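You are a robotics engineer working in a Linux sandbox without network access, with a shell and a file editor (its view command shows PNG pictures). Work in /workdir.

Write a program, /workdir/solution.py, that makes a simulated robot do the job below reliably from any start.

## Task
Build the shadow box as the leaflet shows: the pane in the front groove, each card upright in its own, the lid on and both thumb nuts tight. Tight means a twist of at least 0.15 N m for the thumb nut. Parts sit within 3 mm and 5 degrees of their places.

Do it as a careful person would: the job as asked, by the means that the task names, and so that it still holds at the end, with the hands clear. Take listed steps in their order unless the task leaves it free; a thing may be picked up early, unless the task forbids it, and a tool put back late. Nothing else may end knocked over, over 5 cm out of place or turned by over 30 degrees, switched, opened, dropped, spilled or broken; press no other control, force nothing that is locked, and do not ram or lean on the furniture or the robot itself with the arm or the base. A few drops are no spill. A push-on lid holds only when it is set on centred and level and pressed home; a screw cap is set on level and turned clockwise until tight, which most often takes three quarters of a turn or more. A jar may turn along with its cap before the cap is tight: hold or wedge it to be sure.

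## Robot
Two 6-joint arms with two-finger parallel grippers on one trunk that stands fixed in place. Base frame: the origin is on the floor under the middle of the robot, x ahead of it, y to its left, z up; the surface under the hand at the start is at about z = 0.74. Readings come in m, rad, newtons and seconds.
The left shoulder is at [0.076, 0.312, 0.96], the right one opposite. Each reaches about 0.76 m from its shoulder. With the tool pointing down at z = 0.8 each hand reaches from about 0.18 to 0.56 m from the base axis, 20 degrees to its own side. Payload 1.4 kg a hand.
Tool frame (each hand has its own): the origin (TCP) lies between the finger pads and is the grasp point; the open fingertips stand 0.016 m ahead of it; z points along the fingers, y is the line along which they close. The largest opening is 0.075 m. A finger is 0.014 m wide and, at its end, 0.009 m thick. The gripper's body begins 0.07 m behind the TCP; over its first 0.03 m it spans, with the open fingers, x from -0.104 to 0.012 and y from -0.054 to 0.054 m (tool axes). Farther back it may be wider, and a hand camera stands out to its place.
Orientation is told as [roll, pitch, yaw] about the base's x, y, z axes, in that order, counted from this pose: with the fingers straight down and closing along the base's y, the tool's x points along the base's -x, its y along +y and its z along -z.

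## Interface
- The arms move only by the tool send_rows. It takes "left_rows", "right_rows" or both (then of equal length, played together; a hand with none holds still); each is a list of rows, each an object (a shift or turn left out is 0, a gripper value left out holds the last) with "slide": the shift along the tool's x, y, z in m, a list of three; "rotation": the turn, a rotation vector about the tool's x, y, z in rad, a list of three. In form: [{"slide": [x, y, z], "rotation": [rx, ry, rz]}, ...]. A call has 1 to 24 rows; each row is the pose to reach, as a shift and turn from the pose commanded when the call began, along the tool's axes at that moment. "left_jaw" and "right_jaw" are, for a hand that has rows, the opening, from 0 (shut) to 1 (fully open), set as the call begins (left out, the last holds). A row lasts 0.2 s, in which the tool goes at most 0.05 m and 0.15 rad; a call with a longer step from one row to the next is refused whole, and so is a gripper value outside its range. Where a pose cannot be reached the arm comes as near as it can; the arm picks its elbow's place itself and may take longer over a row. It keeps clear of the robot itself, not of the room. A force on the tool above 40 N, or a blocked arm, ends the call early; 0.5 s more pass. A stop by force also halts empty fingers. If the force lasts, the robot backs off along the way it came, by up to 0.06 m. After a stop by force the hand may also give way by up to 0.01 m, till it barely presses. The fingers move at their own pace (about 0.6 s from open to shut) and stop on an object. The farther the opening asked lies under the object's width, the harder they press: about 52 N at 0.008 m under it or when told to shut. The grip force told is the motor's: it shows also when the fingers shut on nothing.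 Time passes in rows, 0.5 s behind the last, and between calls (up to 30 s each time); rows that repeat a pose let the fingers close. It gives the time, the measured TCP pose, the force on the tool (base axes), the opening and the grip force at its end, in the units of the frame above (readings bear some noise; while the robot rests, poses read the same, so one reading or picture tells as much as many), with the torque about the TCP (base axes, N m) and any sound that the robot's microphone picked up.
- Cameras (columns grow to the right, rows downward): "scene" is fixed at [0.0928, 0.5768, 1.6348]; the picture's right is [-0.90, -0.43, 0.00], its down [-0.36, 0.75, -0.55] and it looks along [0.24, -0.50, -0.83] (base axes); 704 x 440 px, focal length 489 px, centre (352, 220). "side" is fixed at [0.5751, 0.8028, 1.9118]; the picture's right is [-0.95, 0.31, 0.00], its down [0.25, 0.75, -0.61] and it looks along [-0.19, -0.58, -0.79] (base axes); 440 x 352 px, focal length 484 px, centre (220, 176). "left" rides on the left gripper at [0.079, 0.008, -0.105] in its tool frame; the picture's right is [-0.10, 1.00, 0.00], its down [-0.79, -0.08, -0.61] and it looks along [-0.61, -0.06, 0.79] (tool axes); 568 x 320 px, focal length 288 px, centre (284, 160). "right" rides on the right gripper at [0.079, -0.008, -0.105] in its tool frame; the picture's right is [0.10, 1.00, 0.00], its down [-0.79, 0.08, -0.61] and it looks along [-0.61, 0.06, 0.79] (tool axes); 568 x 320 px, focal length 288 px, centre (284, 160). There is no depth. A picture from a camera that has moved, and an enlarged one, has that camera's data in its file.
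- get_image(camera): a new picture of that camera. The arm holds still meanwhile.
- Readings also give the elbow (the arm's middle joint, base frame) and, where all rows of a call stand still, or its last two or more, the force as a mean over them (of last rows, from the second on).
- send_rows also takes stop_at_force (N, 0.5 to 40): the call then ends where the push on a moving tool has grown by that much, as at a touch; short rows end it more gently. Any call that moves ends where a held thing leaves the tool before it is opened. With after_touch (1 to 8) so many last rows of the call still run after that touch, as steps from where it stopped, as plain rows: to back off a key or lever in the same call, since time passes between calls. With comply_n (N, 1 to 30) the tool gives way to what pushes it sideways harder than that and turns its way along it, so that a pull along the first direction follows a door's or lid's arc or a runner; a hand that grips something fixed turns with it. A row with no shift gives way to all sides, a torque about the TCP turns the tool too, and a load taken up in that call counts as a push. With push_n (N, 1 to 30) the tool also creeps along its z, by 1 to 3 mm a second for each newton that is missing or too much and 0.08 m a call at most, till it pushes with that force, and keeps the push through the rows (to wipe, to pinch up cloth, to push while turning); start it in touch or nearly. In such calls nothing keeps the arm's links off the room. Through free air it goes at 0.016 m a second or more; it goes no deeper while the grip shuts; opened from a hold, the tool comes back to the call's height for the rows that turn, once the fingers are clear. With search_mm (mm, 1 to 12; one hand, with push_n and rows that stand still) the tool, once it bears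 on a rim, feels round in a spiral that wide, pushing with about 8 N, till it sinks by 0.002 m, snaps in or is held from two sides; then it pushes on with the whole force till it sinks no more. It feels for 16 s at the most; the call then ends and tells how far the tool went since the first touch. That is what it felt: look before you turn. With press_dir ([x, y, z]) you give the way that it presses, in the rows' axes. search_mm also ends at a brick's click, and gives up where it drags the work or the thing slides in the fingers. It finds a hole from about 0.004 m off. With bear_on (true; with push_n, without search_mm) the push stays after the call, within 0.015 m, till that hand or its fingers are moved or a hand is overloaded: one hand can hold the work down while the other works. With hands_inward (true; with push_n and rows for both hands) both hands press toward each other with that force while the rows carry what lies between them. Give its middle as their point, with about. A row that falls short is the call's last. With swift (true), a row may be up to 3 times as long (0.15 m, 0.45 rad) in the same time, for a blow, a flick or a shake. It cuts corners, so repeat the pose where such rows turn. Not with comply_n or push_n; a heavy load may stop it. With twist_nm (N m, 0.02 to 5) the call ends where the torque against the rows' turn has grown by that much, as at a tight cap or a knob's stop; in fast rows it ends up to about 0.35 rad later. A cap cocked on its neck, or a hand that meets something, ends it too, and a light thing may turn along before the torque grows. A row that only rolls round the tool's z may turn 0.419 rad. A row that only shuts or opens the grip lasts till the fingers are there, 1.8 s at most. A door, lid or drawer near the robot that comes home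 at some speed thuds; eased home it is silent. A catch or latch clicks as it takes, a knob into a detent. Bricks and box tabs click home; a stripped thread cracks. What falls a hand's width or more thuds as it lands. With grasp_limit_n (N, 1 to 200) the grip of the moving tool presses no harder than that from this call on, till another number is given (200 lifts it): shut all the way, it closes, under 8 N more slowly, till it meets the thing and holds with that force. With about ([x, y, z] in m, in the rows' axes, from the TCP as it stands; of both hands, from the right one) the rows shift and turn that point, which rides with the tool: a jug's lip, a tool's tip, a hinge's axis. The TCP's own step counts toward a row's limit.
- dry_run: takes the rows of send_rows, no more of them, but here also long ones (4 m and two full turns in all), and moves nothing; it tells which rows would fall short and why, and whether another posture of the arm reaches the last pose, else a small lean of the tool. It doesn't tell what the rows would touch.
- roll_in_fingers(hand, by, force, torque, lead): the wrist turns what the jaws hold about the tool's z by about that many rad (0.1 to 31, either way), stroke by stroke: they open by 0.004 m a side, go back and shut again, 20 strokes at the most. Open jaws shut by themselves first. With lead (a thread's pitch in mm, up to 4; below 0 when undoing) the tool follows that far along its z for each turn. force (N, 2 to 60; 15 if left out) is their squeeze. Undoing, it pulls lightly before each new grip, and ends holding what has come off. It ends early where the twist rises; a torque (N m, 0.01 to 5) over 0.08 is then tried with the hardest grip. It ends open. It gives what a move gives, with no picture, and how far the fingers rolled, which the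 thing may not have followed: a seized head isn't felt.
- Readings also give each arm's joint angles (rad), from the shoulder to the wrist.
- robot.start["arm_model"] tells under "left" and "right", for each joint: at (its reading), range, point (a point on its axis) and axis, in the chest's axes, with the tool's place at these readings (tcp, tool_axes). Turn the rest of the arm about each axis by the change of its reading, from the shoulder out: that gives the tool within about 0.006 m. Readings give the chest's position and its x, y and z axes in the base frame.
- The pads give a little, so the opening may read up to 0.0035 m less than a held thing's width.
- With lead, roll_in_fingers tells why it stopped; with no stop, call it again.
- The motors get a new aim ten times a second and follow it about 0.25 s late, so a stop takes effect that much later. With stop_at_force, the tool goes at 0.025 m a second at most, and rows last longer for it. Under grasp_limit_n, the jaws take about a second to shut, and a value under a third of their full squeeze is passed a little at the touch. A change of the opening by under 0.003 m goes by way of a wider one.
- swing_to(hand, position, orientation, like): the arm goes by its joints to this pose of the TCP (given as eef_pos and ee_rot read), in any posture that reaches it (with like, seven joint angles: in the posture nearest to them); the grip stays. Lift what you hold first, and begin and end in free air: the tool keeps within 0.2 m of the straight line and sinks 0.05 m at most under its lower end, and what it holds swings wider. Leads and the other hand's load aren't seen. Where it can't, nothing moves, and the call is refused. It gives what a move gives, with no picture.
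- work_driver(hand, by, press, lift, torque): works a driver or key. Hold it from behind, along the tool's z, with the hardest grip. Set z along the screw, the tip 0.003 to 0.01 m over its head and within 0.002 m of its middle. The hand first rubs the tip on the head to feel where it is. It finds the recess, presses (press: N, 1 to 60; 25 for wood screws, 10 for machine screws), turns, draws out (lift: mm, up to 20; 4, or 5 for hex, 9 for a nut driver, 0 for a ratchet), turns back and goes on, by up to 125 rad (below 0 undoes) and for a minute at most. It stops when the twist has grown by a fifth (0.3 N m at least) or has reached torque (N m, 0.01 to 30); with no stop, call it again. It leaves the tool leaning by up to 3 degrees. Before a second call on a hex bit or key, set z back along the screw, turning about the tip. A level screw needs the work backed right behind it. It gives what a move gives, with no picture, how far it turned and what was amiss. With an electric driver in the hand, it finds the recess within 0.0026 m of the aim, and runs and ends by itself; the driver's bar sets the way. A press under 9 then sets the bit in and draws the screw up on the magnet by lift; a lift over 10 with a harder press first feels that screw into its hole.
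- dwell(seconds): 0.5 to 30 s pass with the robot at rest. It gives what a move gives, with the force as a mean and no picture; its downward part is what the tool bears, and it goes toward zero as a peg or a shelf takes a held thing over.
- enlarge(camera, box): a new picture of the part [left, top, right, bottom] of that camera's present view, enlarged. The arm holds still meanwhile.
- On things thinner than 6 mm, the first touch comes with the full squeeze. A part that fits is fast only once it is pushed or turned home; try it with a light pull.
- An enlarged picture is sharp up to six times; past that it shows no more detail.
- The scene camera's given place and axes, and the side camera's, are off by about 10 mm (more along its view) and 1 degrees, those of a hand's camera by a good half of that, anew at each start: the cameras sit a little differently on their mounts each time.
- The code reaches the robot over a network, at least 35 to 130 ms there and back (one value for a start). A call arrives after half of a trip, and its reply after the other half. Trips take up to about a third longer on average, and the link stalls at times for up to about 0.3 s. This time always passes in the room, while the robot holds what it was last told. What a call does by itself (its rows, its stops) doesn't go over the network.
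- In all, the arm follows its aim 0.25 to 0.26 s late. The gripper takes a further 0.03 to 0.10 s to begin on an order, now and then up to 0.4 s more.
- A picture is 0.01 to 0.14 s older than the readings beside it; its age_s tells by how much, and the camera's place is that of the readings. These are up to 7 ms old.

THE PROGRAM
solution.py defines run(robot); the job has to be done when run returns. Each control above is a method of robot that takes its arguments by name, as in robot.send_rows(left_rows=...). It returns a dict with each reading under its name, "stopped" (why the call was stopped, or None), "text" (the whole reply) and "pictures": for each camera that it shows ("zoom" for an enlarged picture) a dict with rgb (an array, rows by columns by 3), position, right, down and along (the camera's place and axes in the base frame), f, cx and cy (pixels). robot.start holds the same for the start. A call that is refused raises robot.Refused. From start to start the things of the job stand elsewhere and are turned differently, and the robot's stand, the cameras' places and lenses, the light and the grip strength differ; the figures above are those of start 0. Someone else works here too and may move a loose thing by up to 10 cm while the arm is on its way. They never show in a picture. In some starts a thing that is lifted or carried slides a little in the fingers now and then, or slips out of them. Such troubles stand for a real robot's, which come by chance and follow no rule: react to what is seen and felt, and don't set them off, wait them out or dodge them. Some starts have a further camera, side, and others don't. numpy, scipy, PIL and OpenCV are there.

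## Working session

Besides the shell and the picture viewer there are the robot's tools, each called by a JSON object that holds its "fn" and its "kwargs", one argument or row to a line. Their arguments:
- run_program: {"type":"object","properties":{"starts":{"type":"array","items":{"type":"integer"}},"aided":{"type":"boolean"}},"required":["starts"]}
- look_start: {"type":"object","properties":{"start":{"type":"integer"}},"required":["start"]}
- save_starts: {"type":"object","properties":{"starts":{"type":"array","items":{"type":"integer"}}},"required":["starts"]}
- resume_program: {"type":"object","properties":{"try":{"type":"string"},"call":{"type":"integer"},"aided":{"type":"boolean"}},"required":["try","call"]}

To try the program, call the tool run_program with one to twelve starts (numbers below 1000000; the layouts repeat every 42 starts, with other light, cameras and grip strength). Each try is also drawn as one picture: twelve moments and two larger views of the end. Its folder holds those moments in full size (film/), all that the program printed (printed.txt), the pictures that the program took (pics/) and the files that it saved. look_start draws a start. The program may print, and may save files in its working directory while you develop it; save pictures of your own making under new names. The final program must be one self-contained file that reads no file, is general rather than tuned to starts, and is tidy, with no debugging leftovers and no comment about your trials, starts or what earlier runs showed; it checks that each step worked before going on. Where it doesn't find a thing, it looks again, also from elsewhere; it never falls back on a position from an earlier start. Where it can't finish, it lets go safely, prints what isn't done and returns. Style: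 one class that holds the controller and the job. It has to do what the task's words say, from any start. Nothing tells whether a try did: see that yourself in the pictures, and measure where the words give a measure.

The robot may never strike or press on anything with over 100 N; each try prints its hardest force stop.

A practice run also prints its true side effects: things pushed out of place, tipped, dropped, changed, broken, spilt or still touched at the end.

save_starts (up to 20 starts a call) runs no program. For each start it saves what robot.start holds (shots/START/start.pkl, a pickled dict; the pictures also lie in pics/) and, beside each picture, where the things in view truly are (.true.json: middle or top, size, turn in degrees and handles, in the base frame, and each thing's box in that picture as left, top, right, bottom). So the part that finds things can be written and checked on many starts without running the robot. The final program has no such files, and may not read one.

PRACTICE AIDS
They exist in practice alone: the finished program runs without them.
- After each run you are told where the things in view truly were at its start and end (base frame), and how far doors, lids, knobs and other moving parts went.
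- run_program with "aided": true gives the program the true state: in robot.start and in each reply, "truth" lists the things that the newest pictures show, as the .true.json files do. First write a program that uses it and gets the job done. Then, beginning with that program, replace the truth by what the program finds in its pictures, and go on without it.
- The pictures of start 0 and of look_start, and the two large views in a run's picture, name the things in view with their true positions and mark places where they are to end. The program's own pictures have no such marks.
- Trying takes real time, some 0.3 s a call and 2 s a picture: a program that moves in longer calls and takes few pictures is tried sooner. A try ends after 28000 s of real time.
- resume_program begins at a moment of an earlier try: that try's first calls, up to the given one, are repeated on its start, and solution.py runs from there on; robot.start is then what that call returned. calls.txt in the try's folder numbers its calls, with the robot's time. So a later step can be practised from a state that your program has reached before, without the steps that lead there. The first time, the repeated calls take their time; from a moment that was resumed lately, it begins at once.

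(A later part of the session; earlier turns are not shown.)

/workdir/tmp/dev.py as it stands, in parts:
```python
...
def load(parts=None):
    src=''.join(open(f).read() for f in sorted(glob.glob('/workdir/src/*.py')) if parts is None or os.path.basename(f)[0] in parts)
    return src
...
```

```bash
cd /workdir && for s in 42 48; do echo "=========== $s"; cat runs/023_start$s/printed.txt; n=$(grep -n "before lid" runs/023_start$s/log.txt | head -1 | cut -d: -f1); tail -n +$n runs/023_start$s/log.txt | cut -c1-175 | head -48; done
```

```text
=========== 42
Stopped: the box was not found again. Not done: lid, first nut, second nut.
362   588s ==  before lid real 1687s cpu 261s
362   588s GRASP lid left [0 3 26] tilt -10
363   593s     travel l [0.287 0.180 0.825] left [4.5 -2.4 1.4] room 0.75 free 37 w 44.0
364   593s   find lid [364] share 0.67 n 241 [0.6 -4.7 -3.9][-0.0 -0.2 -0.2] 0.2s
365   594s     slide l [9.2 -2.4 -33.6] left [-1.4 0.7 1.7][0.0 0.2 0.5] F [-0.4 -0.2 1.3] w 44.0
366   596s     slide l [1.7 0.5 -25.5] left [-0.8 0.5 0.2][0.1 0.3 0.3] F [-0.7 0.3 0.8] w 44.0
367   597s   grasped True w 15.1
368   600s     slide l [0.0 0.0 130.0] left [2.3 -0.0 -1.6][0.1 -0.2 -0.4] F [-0.3 -0.9 -2.7] w 15.1
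369   603s     travel r [0.250 -0.290 1.000] left [-1.9 -2.3 2.2] room 0.14 free 100 w 75.2
370   605s     travel l [0.431 0.018 0.934] left [-1.0 -2.6 1.2] room 0.14 free 29 w 15.1
371   608s     travel r [0.397 -0.121 0.964] left [0.2 1.1 0.2] room 0.75 free 30 w 75.2
374   609s   find box [373] share 0.41 n 358 [1.4 1.7 -1.8][0.2 0.2 -0.4] 1.1s
374   609s   find box [373] share 0.38 n 334 [1.4 0.4 -2.2][-0.0 0.4 -1.0] 2.4s
374   609s   find box [374] share 0.67 n 145 [0.0 0.9 -0.2][0.5 0.3 -0.2] 0.5s
374   609s   find left [373, 374] share 0.60 n 427 [-0.2 -0.5 -0.0][-0.5 -0.3 -0.0] 0.3s
374   609s   ALIGN True [0.5 -0.4 46.4][-0.3 -0.7 -0.3] mid believed [0.3 -0.4 46.4] true [1.0 -1.0 46.0] tilt 1
375   616s     slide l [-0.4 -0.3 -25.4] left [-0.2 -0.6 -2.5][0.5 -0.1 -0.2] F [3.3 -2.8 -0.5] w 15.1
376   617s     slide l [-0.2 -0.6 2.5] left [-0.4 -0.0 -1.5][0.3 -0.2 -0.1] F [2.4 -2.3 -1.2] w 15.1
377   618s     slide l [0.1 -0.0 1.6] left [0.8 0.8 -1.0][0.2 -0.0 -0.1] F [-2.6 1.7 -2.3] w 15.1
378   619s     slide l [-1.0 0.8 0.9] left [0.1 -0.6 -1.7][0.2 -0.2 -0.0] F [5.2 -4.0 -0.6] w 15.1
379   620s     slide l [-0.4 -0.6 1.6] left [-0.4 0.2 -1.6][0.2 -0.2 -0.1] F [2.8 -3.0 -0.2] w 15.1
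381   620s   find box [380] share 0.34 n 118 [4.2 -2.5 -3.2][-0.7 -0.6 -1.0] 0.6s
381   620s   find box [380] share 0.30 n 96 [4.4 -5.4 -3.5][-1.2 -0.5 -2.5] 1.5s
381   620s   find box [381] share 0.30 n 37 [2.8 -1.1 -3.2][-0.5 -0.7 -1.0] 0.5s
381   620s   find left [380, 381] share 0.46 n 344 [-0.7 0.3 2.4][-1.0 0.2 -0.4] 0.3s
381   620s   ALIGN True [-2.3 1.8 20.4][0.6 -0.4 1.1] mid believed [-2.4 1.7 20.4] true [0.0 0.0 19.0] tilt 0
382   624s     slide l [1.6 2.6 0.6] left [-0.7 1.1 -0.7][0.1 -0.2 0.3] F [2.4 -2.2 -1.6] w 15.1
383   625s     slide l [0.6 1.1 0.8] left [0.2 -0.1 0.1][0.0 -0.1 0.5] F [3.5 -2.7 -1.5] w 15.1
384   626s     slide l [-0.2 -0.1 -0.2] left [0.2 -0.1 0.1][0.0 -0.1 0.5] F [3.1 -1.5 -0.1] w 15.1
385   626s     slide l [-0.2 -0.1 -0.2] left [0.2 -0.1 0.1][0.0 -0.1 0.5] F [2.9 -2.1 -0.8] w 15.1
386   627s     slide l [-0.2 -0.1 -0.2] left [0.2 1.3 0.5][-0.3 0.1 0.0] F [4.8 -2.7 -0.6] w 15.1
388   627s   find box [387] share 0.30 n 119 [2.1 -0.7 -0.9][-0.5 -1.0 -0.9] 0.6s
388   627s   find box [387] share 0.31 n 123 [1.3 1.1 -0.4][-0.1 -1.1 -0.1] 1.7s
388   627s   ALIGN False [-1.4 -0.1 21.6][-0.1 0.3 -0.0] mid believed [-1.4 -0.1 21.6] true [1.0 -2.0 20.0] tilt 1
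389   631s     slide l [0.0 0.0 13.9] left [0.5 0.6 0.1][-0.2 0.4 -0.2] F [-1.2 0.5 -1.8] w 15.1
390   631s   find box [390] share 0.29 n 201 [1.9 -0.6 -1.6][-0.3 -0.8 -1.0] 0.8s
390   631s   find box [390] share 0.28 n 203 [1.8 -1.1 -2.0][-0.4 -0.7 -1.2] 1.6s
390   631s   find box [390] share 0.29 n 199 [1.7 -0.5 -1.7][-0.3 -0.8 -1.0] 2.7s
390   631s   find box [390] share 0.28 n 200 [1.9 -0.9 -1.8][-0.5 -0.8 -0.9] 0.7s
390   631s   SEEK box False
390   631s HUNT box
391   640s     travel r [0.200 -0.200 1.000] left [-2.2 -2.7 -1.8] room 0.06 free 100 w 75.2
393   641s   find box [393] share 0.42 n 61 [1.0 3.7 0.1][0.2 -0.7 6.1] 2.0s
393   641s   find box [393] share 0.47 n 66 [1.2 3.7 1.2][0.1 -0.8 5.9] 0.5s
393   641s   SEEK box False
394   646s     travel r [0.360 -0.200 1.000] left [3.5 -0.8 1.2] room 0.15 free 69 w 75.2
396   647s   find box [393, 396] share 0.16 n 86 [-6.1 -7.8 -0.9][0.2 -0.5 -9.4] 5.9s
396   647s   find box [393] share 0.04 n 3 [-6.6 -7.6 -1.8][0.1 -0.4 -9.3] 0.6s
=========== 48
Stopped: the lid does not go into its place. Not done: lid, first nut, second nut.
300   544s ==  before lid real 1614s cpu 257s
300   544s GRASP lid left [-0 -3 26] tilt 12
301   554s     travel l [0.321 0.144 0.822] left [0.9 0.9 -1.1] room 0.52 free 1 w 44.1
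302   554s   find lid [302] share 0.69 n 208 [2.0 -2.1 -1.6][0.5 0.4 -0.9] 0.2s
303   556s     slide l [3.3 2.9 -33.8] left [-0.6 0.2 1.7][-0.3 -0.0 0.3] F [-0.3 -0.9 0.0] w 44.1
304   557s     slide l [0.2 0.2 -25.8] left [0.3 0.7 0.9][-0.2 0.1 0.1] F [-0.4 -0.2 0.5] w 44.1
305   558s   grasped True w 15.1
306   561s     slide l [0.0 0.0 130.0] left [2.8 -0.1 -3.4][-0.2 0.4 -0.0] F [-0.4 -0.5 -2.0] w 15.1
307   563s     travel r [0.250 -0.290 1.000] left [-1.8 2.1 -0.4] room 0.12 free 100 w 74.8
308   566s     travel l [0.357 -0.070 0.933] left [-0.6 -1.8 1.5] room 0.22 free 28 w 15.1
309   569s     travel r [0.203 -0.117 0.973] left [2.6 0.3 -0.3] room 0.68 free 41 w 74.8
312   570s   find box [311] share 0.61 n 537 [0.6 -1.3 -1.9][-0.1 -0.6 -0.6] 1.0s
312   570s   find box [312] share 0.00 n 0 [0.6 -1.3 -1.9][-0.1 -0.6 -0.6] 0.1s
312   570s   find left [311, 312] share 0.51 n 336 [-0.0 -0.1 4.9][-0.7 -1.8 0.4] 0.4s
312   570s   ALIGN True [1.1 -0.4 43.2][-2.3 -0.0 -0.6] mid believed [1.1 0.2 43.2] true [1.7 1.0 44.0] tilt 2
313   574s     slide l [1.2 0.6 -22.4] left [1.2 -0.7 -2.3][0.1 0.8 0.0] F [1.8 -2.2 -0.6] w 15.1
314   574s     slide l [0.3 -1.0 2.5] left [2.2 0.1 -0.7][0.2 0.2 0.1] F [-1.2 0.8 -2.0] w 15.1
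315   575s     slide l [-1.0 -1.7 1.2] left [0.9 0.5 0.1][0.1 0.1 -0.0] F [-1.1 0.8 -2.3] w 15.1
316   576s     slide l [-0.9 -0.6 0.1] left [0.9 0.5 0.1][0.1 0.1 -0.0] F [-0.9 0.3 -1.7] w 15.1
317   577s     slide l [-0.9 -0.6 0.1] left [0.6 0.3 -0.4][0.1 0.1 0.1] F [-2.1 2.1 -2.4] w 15.1
319   577s   find box [318] share 0.53 n 256 [-0.7 2.3 -2.9][0.5 0.1 -0.1] 1.0s
319   577s   find box [319] share 0.00 n 0 [-0.7 2.3 -2.9][0.5 0.1 -0.1] 0.1s
319   577s   find left [318, 319] share 0.41 n 264 [-1.4 -0.0 2.9][0.0 -0.4 -0.4] 0.4s
319   577s   ALIGN True [0.3 -0.4 20.5][-0.0 -0.1 -0.1] mid believed [0.3 -0.4 20.5] true [0.5 -0.9 21.0] tilt 0
320   581s     slide l [-0.2 -0.4 -20.5] left [-0.2 -0.4 1.8][0.1 -0.1 -0.1] F [0.2 -1.3 0.7] w 15.1
321   581s   find left [321] share 0.81 n 212 [-0.4 0.3 -2.4][0.9 1.8 0.2] 0.2s
322   583s     slide l [0.0 0.0 33.9] left [0.3 0.4 -1.5][0.1 0.0 -0.1] F [-0.6 0.5 -2.3] w 15.1
323   583s   find box [323] share 0.53 n 414 [-0.9 1.6 -2.6][-0.2 0.3 -0.5] 0.8s
324   585s     travel l [0.359 -0.071 0.930] left [0.7 1.3 -2.2] room 0.19 free 32 w 15.1
325   586s     travel r [0.201 -0.111 0.972] left [-0.4 -1.7 0.3] room 0.65 free 41 w 74.8
328   587s   find box [327] share 0.61 n 543 [0.2 -0.2 0.7][-0.0 -0.0 0.2] 1.0s
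328   587s   find box [328] share 0.00 n 0 [0.2 -0.2 0.7][-0.0 -0.0 0.2] 0.1s
328   587s   find left [327, 328] share 0.50 n 319 [1.0 -0.3 4.6][-0.6 -2.1 -0.3] 0.4s
328   587s   ALIGN True [-0.8 2.9 44.0][-1.5 -0.2 -0.5] mid believed [-0.8 3.2 44.0] true [-0.6 3.1 44.0] tilt 1
329   591s     slide l [0.9 3.9 -23.0] left [-0.0 -1.2 -2.3][0.3 0.4 0.2] F [-1.6 2.2 -2.0] w 15.1
330   592s     slide l [1.3 -0.1 2.2] left [0.1 0.1 -1.3][-0.0 0.2 0.3] F [3.9 -3.5 -0.8] w 15.1
331   592s     slide l [0.0 0.2 1.3] left [0.1 0.1 -1.3][-0.0 0.2 0.3] F [0.1 -0.2 -1.4] w 15.1
332   593s     slide l [0.0 0.2 1.3] left [0.2 0.4 0.7][-0.2 0.0 0.2] F [3.9 -3.5 -1.1] w 15.1
334   593s   find box [333] share 0.52 n 248 [-1.1 1.9 -2.5][0.2 0.1 -0.3] 1.0s
334   593s   find box [334] share 0.00 n 0 [-1.1 1.9 -2.5][0.2 0.1 -0.3] 0.1s
334   593s   find left [333, 334] share 0.46 n 298 [1.1 -0.1 4.7][-0.1 -0.0 0.4] 0.3s
334   593s   ALIGN True [0.8 1.6 20.4][0.0 0.1 -0.1] mid believed [0.8 1.5 20.4] true [1.3 1.8 21.0] tilt 0
335   596s     slide l [1.5 0.9 0.5] left [-0.5 0.4 0.3][-0.2 -0.1 -0.2] F [-0.8 0.3 -0.8] w 15.1
337   596s   find box [336] share 0.54 n 265 [-0.0 -2.4 -1.7][-1.1 0.2 -0.2] 0.7s
337   596s   find box [337] share 0.00 n 0 [-0.0 -2.4 -1.7][-1.1 0.2 -0.2] 0.1s
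337   596s   find left [336, 337] share 0.45 n 296 [-1.0 -0.1 1.5][0.4 -1.4 0.3] 0.3s
337   596s   ALIGN True [-0.3 0.1 22.1][-0.0 0.3 -0.2] mid believed [-0.3 0.1 22.1] true [0.0 0.0 22.0] tilt 0
338   600s     slide l [-0.4 0.2 -22.1] left [-0.3 -1.2 2.7][0.2 0.1 -0.2] F [-0.7 -0.1 0.7] w 15.1
```

```bash
cd /workdir && sed -n '/^314 /,/^318 /p' runs/023_start54/log.txt | cut -c1-400; sed -n '/^439 /,$p' runs/023_start54/log.txt | cut -c1-220; python - <<'E'
import pickle
st, calls = pickle.load(open('runs/023_start54/dump.pkl','rb'))
for c in calls:
    if c[0] in (314,315,316): print(c[0], c[2], c[3].get('text')[:1500] if c[0]==315 else c[3].get('right_joint angles'))
E
ls runs/023_start54 | grep -v "^f" ; ls runs/023_start54/film
```

```text
314   567s   find box [313] share 0.52 n 560 [-0.2 3.1 -4.3][1.5 0.6 -0.7] 1.3s
314   567s   find box [314] share 0.59 n 231 [0.0 0.2 -1.4][0.2 -0.1 0.1] 1.0s
314   567s   find lid [313, 314] share 0.72 n 550 [-0.0 0.1 -0.0][0.2 0.0 -0.0] 0.3s
314   567s   find lid [313, 314] share 0.72 n 550 [-0.0 0.1 -0.0][0.2 0.0 -0.0] 0.4s
314   567s   INSPECT lid [0.1 -0.3 0.2] true [0.8 0.5 0.0] yaw -32.0 tilt 0 box [0.315, -0.058] -32.0
314   567s ==  before first nut real 1671s cpu 260s
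314   567s GRASP first nut right [0 0 19] tilt -0
315   579s   ! send_rows | the right forearm leant on something, up to 34 N hardest press of base, trunk or arm so far: 33 N stops so far: 1 stopped in row 7 (right hand): the arm was blocked; the commanded pose is now the measured one
316   580s     slide r [0.0 0.0 30.0] left [-0.0 -0.5 -0.6][0.8 0.3 -0.1] F [0.6 -0.8 -1.3] w 50.4
317   585s     travel r [0.257 -0.250 0.815] left [0.4 0.3 -0.9] room 0.23 free 34 w 50.4
318   585s   find first nut [318] share 0.53 n 48 [0.3 1.0 0.4][-0.1 0.0 0.9] 0.1s
439   864s   find box [438] share 0.59 n 447 [2.9 -2.7 -4.5][-0.6 -0.1 0.5] 0.9s
439   864s   find box [439] share 0.57 n 249 [-0.3 -0.1 0.2][-0.4 -0.0 0.1] 0.8s
439   864s   find first nut [438, 439] share 0.68 n 131 [0.3 -0.1 0.2][-0.5 -1.0 0.0] 0.1s
439   864s   find first nut [438, 439] share 0.69 n 131 [0.3 -0.1 0.2][-0.5 -1.0 0.0] 0.1s
439   864s   INSPECT first nut [0.3 0.2 0.2] true [-0.7 -0.1 0.0] yaw -175.0 tilt 0 box [0.313, -0.055] -30.0
439   864s ==  before second nut real 2217s cpu 303s
439   864s GRASP second nut right [3 -3 19] tilt 16
440   872s   ! send_rows | right hand out of reach, approached as far as the arm can: row 16 (row 16: the arm would meet the robot's body; short by 0.008 m and 0.052 rad) hardest press of base, trunk or arm so far: 33 N 
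440   872s     travel r [0.187 -0.188 0.816] left [-6.4 -2.2 -4.6] room 0.53 free 8 w 50.1
441   872s   find second nut [441] share 0.08 n 7 [-0.7 0.1 -1.8][-0.0 -0.1 0.1] 0.1s
441   872s   find second nut [441] share 0.04 n 4 [22.8 -3.6 -1.7][-0.0 -0.1 0.8] 0.2s
441   872s   find second nut [441] share 0.08 n 7 [-0.8 0.1 -1.7][-0.0 -0.1 0.1] 0.3s
441   872s   find second nut [441] share 0.08 n 7 [-0.8 0.1 -1.7][-0.0 -0.1 0.1] 0.1s
441   872s   SEEK second nut False
441   872s HUNT second nut
442   876s     travel l [0.200 0.200 1.000] left [-0.9 2.5 0.6] room 0.09 free 100 w 75.2
445   880s     travel r [0.200 -0.200 1.000] left [1.1 0.0 0.1] room 0.03 free 100 w 75.0
447   880s   find second nut [444, 447] share 0.38 n 34 [-4.3 -0.8 -1.3][-0.0 -0.1 0.7] 0.4s
447   880s   find second nut [444] share 0.00 n 0 [-4.3 -0.8 -1.3][-0.0 -0.1 0.7] 0.0s
447   880s   find second nut [447] share 0.38 n 34 [-4.4 -0.9 -0.8][-0.0 -0.1 0.7] 0.1s
447   880s   SEEK second nut True
448   885s   ! send_rows | right hand out of reach, approached as far as the arm can: row 8 (row 8: the arm would meet the robot's body; short by 0.022 m and 0.052 rad) hardest press of base, trunk or arm so far: 33 N st
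449   886s     slide r [0.0 0.0 30.0] left [0.2 -0.4 0.3][0.0 0.2 0.2] F [1.1 0.3 -1.6] w 49.9
450   888s   ! send_rows | right hand out of reach, approached as far as the arm can: row 2 (row 2: the arm would meet the robot's body; short by 0.021 m and 0.035 rad) hardest press of base, trunk or arm so far: 33 N st
451   890s     slide r [0.0 0.0 30.0] left [-0.1 -0.3 -2.3][-0.1 -0.0 0.4] F [0.9 0.5 -0.8] w 49.9
452   893s   ! send_rows | right hand out of reach, approached as far as the arm can: row 5 (row 5: the arm would meet the robot's body; short by 0.012 m and 0.052 rad) hardest press of base, trunk or arm so far: 33 N st
452   893s     travel r [0.183 -0.189 0.814] left [-12.0 -3.6 -5.1] room 0.51 free 7 w 49.9
453   894s   ! send_rows | right hand out of reach, approached as far as the arm can: row 1 (row 1: the arm would meet the robot's body; short by 0.012 m and 0.017 rad) hardest press of base, trunk or arm so far: 33 N st
453   894s     slide r [-12.0 -3.6 -36.1] left [-1.7 -11.0 36.1][1.8 1.7 0.8] F [-0.4 0.4 1.1] w 49.9
454   894s   ! send_rows | right hand out of reach, approached as far as the arm can: row 1 (row 1: the arm would meet the robot's body; short by 0.012 m and 0.017 rad) hardest press of base, trunk or arm so far: 33 N st
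454   894s     slide r [-11.7 -3.6 -59.8] left [-7.6 -11.9 59.4][1.8 1.7 0.8] F [-0.9 -0.1 1.2] w 49.9
455   896s     slide r [0.0 0.0 55.0] left [0.0 0.3 -0.7][0.0 0.0 0.1] F [0.1 0.6 -1.9] w 49.9
455   896s   grasped False w 49.9
456   897s     travel l [0.250 0.290 1.000] left [0.0 1.2 0.4] room 0.17 free 100 w 75.2
457   900s     travel r [0.250 -0.290 1.000] left [0.5 -0.9 0.2] room 0.11 free 98 w 75.1
457   900s DONE ['backing', 'sky', 'mountain', 'hill', 'village', 'fir', 'snow', 'pane', 'lid', 'first nut']
457   900s end real 2260s cpu 312s
314 {'camera': 'left'} None
315 {'right_jaw': 0.6666666666666667, 'right_rows': 17} t: 579.3
left_eef_pos: [0.3123, -0.0673, 0.9523]
left_ee_rot: [-0.075, 0.238, 0.967]
left_ft_force: [1.6, 0.3, -0.9]
left_wrist_torque: [0.01, 0.03, 0.0]
left_grip_width: 0.0441
left_finger_force: 0.0
left_joint angles: [0.792, 0.515, 0.0, 1.347, 1.157, 1.353, 1.784]
left_elbow: [0.1648, 0.1924, 1.1897]
right_eef_pos: [0.1877, -0.1447, 1.0159]
right_ee_rot: [0.244, -0.375, -0.44]
right_ft_force: [1.2, 2.0, -1.0]
right_wrist_torque: [-0.02, -0.03, -0.02]
right_grip_width: 0.0504
right_finger_force: 0.0
right_joint angles: [0.93, -0.517, 0.0, 2.075, 1.253, 1.874, 1.272]
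right_elbow: [-0.0085, -0.3881, 1.1915]
right joints allow a turn about the tool's z of: [0.698, -3.84]
the right forearm leant on something, up to 34 N
chest position: [0.0001, 0.0004, 0.9602]
chest axes: [[1.0, 0.0, -0.0002], [0.0, 1.0, -0.0004], [0.0002, 0.0004, 1.0]]
hardest press of base, trunk or arm so far: 33 N
stops so far: 1
stopped in row 7 (right hand): the arm was blocked; the commanded pose is now the measured one
316 {'right_rows': 2} [0.93, -0.494, 0.0, 1.946, 1.344, 1.874, 1.269]
calls.txt
dump.pkl
log.txt
pics
printed.txt
solution.py
start.pkl
00_0s.png
01_25s.png
02_54s.png
03_135s.png
04_181s.png
05_226s.png
06_285s.png
07_355s.png
08_442s.png
09_610s.png
10_753s.png
11_900s.png
```

```bash
cd /workdir && python - <<'E'
import cv2, numpy as np
ims=[cv2.imread(f'runs/023_start42/{n}.jpg') for n in ('f373_box','f374_box','f380_box','f381_box')]+[cv2.imread(f'runs/023_start48/{n}.jpg') for n in ('f318_box','f321_left')]
cv2.imwrite('tmp/a.png', np.vstack([np.hstack(ims[i:i+2]) for i in (0,2,4)]))
E
```

```text
(no output)
```

View /workdir/tmp/a.png

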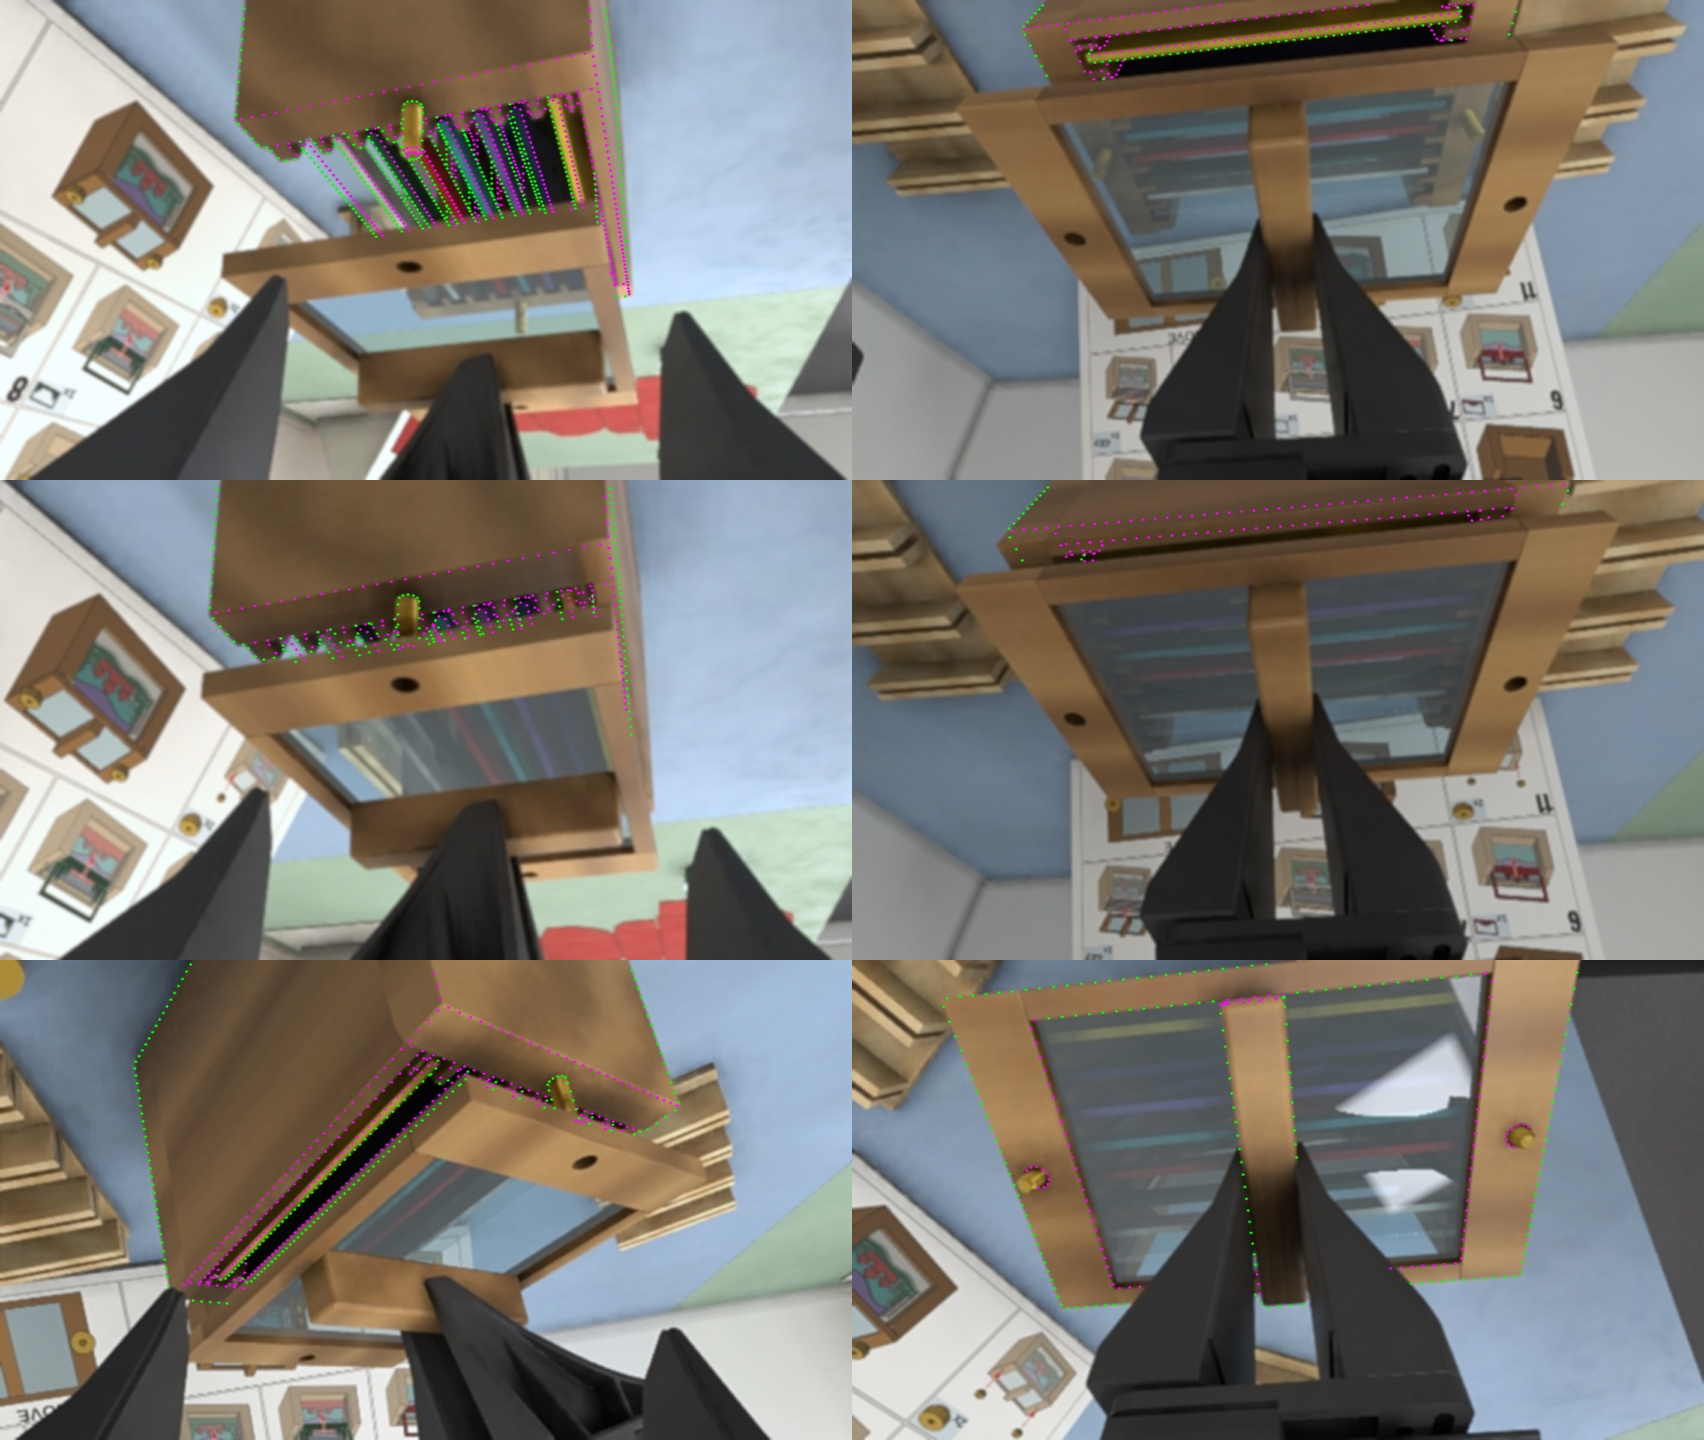

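```bash
cd /workdir && for s in 42 46 47 48 49 51 54 55; do echo "== $s"; awk '/before lid/{f=1} /before first nut/{f=0} f' runs/023_start$s/log.txt | grep "ALIGN\|find box" | awk '/find box/{printf "%s/%s ", $7,$9; next}{print substr($0,12,120)}' | head -8; done
```

```text
== 42
0.41/358 0.38/334 0.67/145   ALIGN True [0.5 -0.4 46.4][-0.3 -0.7 -0.3] mid believed [0.3 -0.4 46.4] true [1.0 -1.0 46.0] tilt 1
0.34/118 0.30/96 0.30/37   ALIGN True [-2.3 1.8 20.4][0.6 -0.4 1.1] mid believed [-2.4 1.7 20.4] true [0.0 0.0 19.0] tilt 0
0.30/119 0.31/123   ALIGN False [-1.4 -0.1 21.6][-0.1 0.3 -0.0] mid believed [-1.4 -0.1 21.6] true [1.0 -2.0 20.0] tilt 1
0.29/201 0.28/203 0.29/199 0.28/200 0.42/61 0.47/66 share/n 0.04/3 0.19/82 399]/0.28 0.43/57 0.37/172 0.30/53 0.26/267 0.24/29 0.34/174 0.54/120 0.52/86 0.40/548 0.59/84 0.53/274 0.60/141 0.55/82 0.34/127 == 46
0.63/552 0.26/55   ALIGN True [-3.5 1.9 44.8][1.2 -0.1 -0.1] mid believed [-3.6 1.6 44.8] true [-3.9 3.1 45.0] tilt 1
0.44/197 0.17/54 0.83/50   ALIGN True [-0.6 2.2 20.8][0.7 -0.2 -0.1] mid believed [-0.7 2.0 20.8] true [-1.0 2.0 20.0] tilt 1
0.56/260 0.36/48   ALIGN True [1.1 -1.2 19.5][-0.1 -0.4 0.3] mid believed [1.0 -1.1 19.5] true [0.0 1.0 20.0] tilt 0
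0.68/303 0.75/69   ALIGN True [0.8 -0.2 21.8][-0.0 0.2 0.1] mid believed [0.8 -0.2 21.8] true [1.0 1.0 22.0] tilt 0
0.74/457 0.71/192 == 47
0.38/358 0.32/289 0.52/36   ALIGN True [-1.6 -2.9 44.2][0.4 -0.4 0.2] mid believed [-1.7 -3.1 44.2] true [-2.5 -3.3 44.0] tilt 1
0.38/167 0.38/165 0.13/17   ALIGN True [-2.4 -0.4 20.0][0.3 -0.6 -1.0] mid believed [-2.5 -0.5 20.0] true [-2.0 1.0 19.0] tilt 1
0.38/188 0.37/183 0.05/6   ALIGN True [-0.9 0.1 22.9][-0.1 0.3 -0.5] mid believed [-0.8 0.1 22.9] true [0.2 1.4 22.0] tilt 0
0.34/183 0.31/143 0.15/18   ALIGN True [0.5 0.7 21.1][-0.5 0.5 1.5] mid believed [0.6 0.8 21.1] true [1.6 1.2 20.0] tilt 0
0.41/203 0.42/185 0.14/17   ALIGN True [1.1 -1.2 22.5][0.4 -0.4 0.1] mid believed [1.0 -1.3 22.5] true [0.6 -0.8 22.0] tilt 0
0.61/393 0.66/179 == 48
0.61/537 0.00/0   ALIGN True [1.1 -0.4 43.2][-2.3 -0.0 -0.6] mid believed [1.1 0.2 43.2] true [1.7 1.0 44.0] tilt 2
0.53/256 0.00/0   ALIGN True [0.3 -0.4 20.5][-0.0 -0.1 -0.1] mid believed [0.3 -0.4 20.5] true [0.5 -0.9 21.0] tilt 0
0.53/414 0.61/543 0.00/0   ALIGN True [-0.8 2.9 44.0][-1.5 -0.2 -0.5] mid believed [-0.8 3.2 44.0] true [-0.6 3.1 44.0] tilt 1
0.52/248 0.00/0   ALIGN True [0.8 1.6 20.4][0.0 0.1 -0.1] mid believed [0.8 1.5 20.4] true [1.3 1.8 21.0] tilt 0
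0.54/265 0.00/0   ALIGN True [-0.3 0.1 22.1][-0.0 0.3 -0.2] mid believed [-0.3 0.1 22.1] true [0.0 0.0 22.0] tilt 0
0.48/362 0.58/541 0.00/0   ALIGN True [-1.4 2.0 45.4][-1.3 -0.2 -0.2] mid believed [-1.5 2.3 45.4] true [-0.6 3.1 46.0] tilt 1
0.51/246 0.97/11   ALIGN False [1.0 -2.4 23.7][0.6 0.1 0.7] mid believed [1.0 -2.5 23.7] true [1.3 1.8 20.0] tilt 0
0.48/318 0.65/613 0.00/0   ALIGN True [-2.0 1.5 46.1][-0.1 0.2 -0.5] mid believed [-2.0 1.5 46.1] true [-1.0 1.7 47.0] tilt 0
== 49
0.66/611 0.39/97   ALIGN True [1.3 -2.2 47.3][0.9 0.7 0.4] mid believed [1.5 -2.4 47.3] true [1.4 -2.4 47.0] tilt 1
0.63/323 0.23/29   ALIGN True [-0.2 0.2 21.0][0.4 0.3 0.2] mid believed [-0.1 0.1 21.0] true [0.0 0.0 21.0] tilt 0
0.76/485 0.53/210 == 51
0.51/473 0.00/0   ALIGN True [1.7 -0.5 43.9][1.3 -0.0 -0.1] mid believed [1.7 -0.8 43.9] true [2.7 -0.8 44.0] tilt 1
0.43/209 0.24/97 0.00/0   ALIGN True [-0.2 -0.9 22.2][-0.6 0.3 0.3] mid believed [-0.2 -0.8 22.2] true [0.5 -0.9 22.0] tilt 1
0.39/172 0.19/59 0.00/0   ALIGN True [1.7 -1.8 21.3][-0.9 -0.5 1.6] mid believed [1.6 -1.6 21.3] true [0.9 0.5 21.0] tilt 0
0.32/130 0.32/137   ALIGN False [0.6 0.8 20.2][0.3 -0.1 -0.1] mid believed [0.5 0.7 20.2] true [-1.5 2.6 20.0] tilt 1
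0.39/268 0.31/210 0.52/456 0.00/0   ALIGN True [-0.4 0.0 44.5][1.2 -0.0 -1.7] mid believed [-0.4 -0.2 44.5] true [0.0 0.0 44.0] tilt 1
0.45/189 0.45/188 0.00/0   ALIGN True [1.3 -1.6 20.9][-0.7 0.0 0.9] mid believed [1.3 -1.4 20.9] true [1.4 -0.4 20.0] tilt 0
0.40/179 0.40/181 0.00/0   ALIGN True [-0.2 0.2 20.8][0.2 -0.2 0.5] mid believed [-0.2 0.2 20.8] true [-0.5 0.9 20.0] tilt 1
0.39/255 0.38/253 0.51/463 0.00/0   ALIGN True [-4.8 0.9 42.6][1.0 0.1 -0.5] mid believed [-4.8 0.7 42.6] true [-0.4 -1.4 44.0] tilt 1
== 54
0.46/559 0.95/10   ALIGN True [1.3 -1.7 44.4][-1.7 -0.1 -0.9] mid believed [1.3 -1.3 44.4] true [1.9 -1.2 45.0] tilt 2
0.34/264 0.34/264 0.00/0   ALIGN True [-0.7 0.3 19.5][0.1 -0.1 0.0] mid believed [-0.7 0.3 19.5] true [0.3 1.4 20.0] tilt 0
0.52/560 0.59/231 == 55
0.51/656 0.95/62   ALIGN True [1.6 -5.1 46.1][-1.2 0.2 -0.2] mid believed [1.7 -4.9 46.1] true [2.4 -4.4 46.0] tilt 1
0.33/242 0.33/242   ALIGN False [-0.7 -0.4 20.3][-0.2 0.1 -0.0] mid believed [-0.7 -0.3 20.3] true [-0.5 0.9 20.0] tilt 0
0.39/382 0.39/382 0.54/655 0.00/0   ALIGN True [-2.8 1.3 48.4][-0.6 0.1 -0.2] mid believed [-2.8 1.4 48.4] true [-1.5 2.6 49.0] tilt 0
0.41/261 0.41/262 0.95/7   ALIGN True [-0.1 -0.8 18.8][0.5 -0.0 -0.6] mid believed [-0.1 -0.9 18.8] true [2.1 2.3 20.0] tilt 1
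0.44/286 0.44/286 0.92/29   ALIGN True [0.7 1.5 22.2][-0.1 -0.2 0.5] mid believed [0.6 1.5 22.2] true [0.8 2.7 23.0] tilt 0
0.43/282 0.43/282 0.00/0   ALIGN True [0.9 2.2 21.8][-0.1 0.1 -0.2] mid believed [0.9 2.2 21.8] true [1.7 3.2 22.0] tilt 0
0.41/287 0.41/287 0.97/53   ALIGN True [0.4 0.1 21.1][-0.0 0.1 -0.1] mid believed [0.4 0.1 21.1] true [0.4 1.4 21.0] tilt 0
0.60/516 0.58/396 
```

```bash
cd /workdir && awk '/before first nut/{f=1} f' runs/023_start55/log.txt | cut -c1-220 | head -60
```

```text
359   632s ==  before first nut real 1828s cpu 307s
359   632s GRASP first nut right [2 -4 19] tilt 16
360   646s     travel r [0.259 -0.151 0.814] left [-0.3 -0.5 -0.9] room 0.69 free 2 w 50.4
361   646s   find first nut [361] share 0.66 n 57 [-6.2 0.6 -0.5][-0.5 -0.1 -1.1] 0.1s
362   648s     slide r [-6.6 0.3 -32.3] left [-0.6 -0.9 1.0][-0.0 -0.4 -0.3] F [-0.2 -0.1 1.4] w 50.4
363   649s     slide r [-0.6 -0.7 -25.2] left [-0.3 0.6 0.5][-0.2 -0.4 -0.5] F [-0.3 -0.4 1.5] w 50.4
364   651s   grasped True w 22.9
365   653s     slide r [0.0 0.0 130.0] left [1.0 -0.8 -1.2][-0.0 -0.0 -0.1] F [-0.9 -0.9 -1.3] w 22.9
366   656s     travel l [0.250 0.290 1.000] left [-0.7 2.2 2.6] room 0.09 free 100 w 74.6
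368   663s     travel r [0.284 -0.030 0.929] left [1.4 -0.3 -0.4] room 0.25 free 34 w 22.9
369   676s     travel l [0.130 0.147 1.044] left [1.1 -0.7 0.0] room 0.11 free 25 w 74.6
372   677s   find box [371] share 0.57 n 281 [-0.8 0.8 -6.2][0.9 0.4 -0.1] 1.0s
372   677s   find box [372] share 0.59 n 77 [-1.9 1.4 1.7][0.7 0.4 -0.1] 0.8s
372   677s   find right [371, 372] share 0.33 n 23 [-1.5 0.1 -0.0][-0.1 -1.8 0.0] 0.2s
372   677s   find right [371, 372] share 0.41 n 30 [2.8 -0.2 -3.9][0.1 -4.6 -0.0] 1.0s
372   677s   ALIGN True [0.2 -1.0 43.3][-1.2 -1.0 -0.3] mid believed [0.1 -0.9 43.3] true [1.0 -0.4 41.0] tilt 1
373   683s     slide r [0.1 -0.6 -30.4] left [1.6 0.4 1.4][0.0 0.5 0.3] F [1.4 -0.2 1.1] w 22.9
374   684s     slide r [1.0 -1.7 -0.8] left [0.8 0.6 0.3][0.0 0.0 0.3] F [0.2 0.5 -0.8] w 22.9
375   684s     slide r [0.1 -1.0 0.0] left [0.8 0.2 -0.1][0.0 0.0 0.3] F [0.6 1.4 0.2] w 22.9
377   684s   find box [376] share 0.40 n 73 [0.1 0.8 -5.8][0.0 0.0 0.8] 0.8s
377   684s   find box [376] share 0.59 n 75 [13.4 -16.7 -2.7][-0.0 -0.1 -8.6] 2.0s
377   684s   find box [377] share 0.03 n 3 [13.4 -15.3 -3.6][-0.3 -0.3 -8.7] 0.9s
377   684s   find right [376, 377] share 0.27 n 19 [-0.4 0.1 -2.6][-0.1 -0.2 0.0] 0.2s
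377   684s   find right [376, 377] share 0.37 n 25 [1.5 -0.1 -3.3][0.0 -9.5 -0.0] 1.2s
377   684s   ALIGN True [11.1 -13.9 17.6][-7.9 -5.5 8.8] mid believed [10.4 -13.0 17.5] true [0.2 0.8 10.0] tilt 2
378   693s     slide r [10.7 -11.5 -5.2] left [1.1 -0.2 -0.5][-0.4 0.2 0.2] F [-0.8 -3.0 -0.7] w 22.9
379   694s     slide r [0.5 -0.5 0.9] left [0.8 1.6 -0.1][-0.1 0.1 -0.1] F [-0.2 -1.7 -0.2] w 22.9
380   694s     slide r [-1.0 -1.4 0.4] left [0.7 0.9 -0.7][-0.0 0.1 -0.0] F [0.3 1.3 0.0] w 22.9
381   695s     slide r [-0.6 -0.7 0.9] left [-0.5 -0.2 -1.6][0.2 -0.1 -0.0] F [-1.0 -1.0 -1.0] w 22.9
382   696s     slide r [-0.5 1.2 1.2] left [-0.4 0.3 -1.2][0.1 -0.0 -0.1] F [-0.2 -0.4 -0.9] w 22.9
384   696s   find box [383] share 0.60 n 53 [-0.2 0.8 -0.0][-0.0 0.1 0.5] 0.7s
384   696s   find box [384] share 0.05 n 7 [-1.5 2.0 -0.1][-0.3 -0.2 0.5] 0.8s
384   696s   find right [383, 384] share 0.51 n 32 [-1.5 0.1 2.8][-0.0 -1.1 0.0] 0.2s
384   696s   ALIGN True [-0.2 0.6 7.9][-1.0 -0.6 -0.7] mid believed [-0.2 0.7 7.9] true [-7.3 14.5 4.0] tilt 12
385   699s     slide r [-0.4 0.9 -5.0] left [-1.8 -0.9 1.4][0.2 0.1 -0.2] F [1.1 -0.7 0.4] w 22.9
387   699s   find box [386] share 0.56 n 66 [-0.0 -1.6 -0.2][-0.0 0.0 -0.6] 0.7s
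387   699s   find box [387] share 0.05 n 7 [-0.7 -0.4 -1.2][-0.3 -0.3 -0.7] 0.8s
387   699s   find right [386, 387] share 0.60 n 38 [-0.2 0.1 0.3][-0.0 0.2 0.0] 0.2s
387   699s   ALIGN True [-0.0 0.7 4.8][0.3 0.1 0.3] mid believed [-0.0 0.7 4.8] true [-7.9 16.6 2.0] tilt 13
388   716s     travel l [0.250 0.290 1.000] left [0.4 -1.5 -0.4] room 0.09 free 24 w 74.6
389   718s     slide r [2.6 1.1 0.0] left [2.4 2.7 -0.4][-1.3 0.6 -0.6] F [-4.2 -8.1 4.5] w 22.9
389   718s   RANGE right [0.75 -1.75]
392   723s   find box [392] share 0.05 n 11 [1.7 6.1 -0.8][-0.0 -0.2 2.7] 0.8s
392   723s   find box [392] share 0.28 n 49 [23.0 20.6 -3.3][-0.1 -0.5 14.2] 2.1s
392   723s   find box [392] share 0.27 n 47 [23.0 20.9 -3.0][-0.1 -0.5 14.4] 2.2s
392   723s   find box [392] share 0.29 n 49 [23.3 20.6 -3.9][-0.1 -0.7 14.3] 0.8s
392   723s   SEEK box False
393   730s     slide r [-5.0 -8.3 0.8] left [-1.9 7.5 0.6][-1.6 -0.4 -0.1] F [-1.2 -0.3 -0.3] w 40.0
394   731s     slide r [-3.8 -6.7 -0.8] left [-1.7 5.4 -0.4][-1.3 -0.3 0.2] F [-0.1 0.9 -0.9] w 40.0
395   732s     slide r [-3.0 -4.7 0.2] left [-0.8 2.9 -0.3][-0.8 -0.1 0.2] F [1.2 1.8 0.2] w 40.0
396   733s     slide r [-1.5 -2.6 0.3] left [-0.1 1.2 0.0][-0.3 0.0 0.2] F [0.2 -0.7 -1.0] w 40.0
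398   735s     travel l [0.250 0.290 1.000] left [-0.3 -0.4 0.4] room 0.09 free 100 w 74.6
399   741s     travel r [0.250 -0.290 1.000] left [-3.0 -1.2 0.2] room 0.11 free 100 w 74.8
399   741s DONE ['backing', 'sky', 'mountain', 'hill', 'village', 'fir', 'snow', 'pane', 'lid']
399   741s end real 2087s cpu 359s
```

```bash
cd /workdir && python - <<'E'
import cv2, numpy as np
ims=[cv2.imread(f'runs/023_start55/{n}.jpg') for n in ('f371_box','f372_box','f376_box','f377_box')]
cv2.imwrite('tmp/a.png', np.vstack([np.hstack(ims[i:i+2]) for i in (0,2)]))
E
```

```text
(no output)
```

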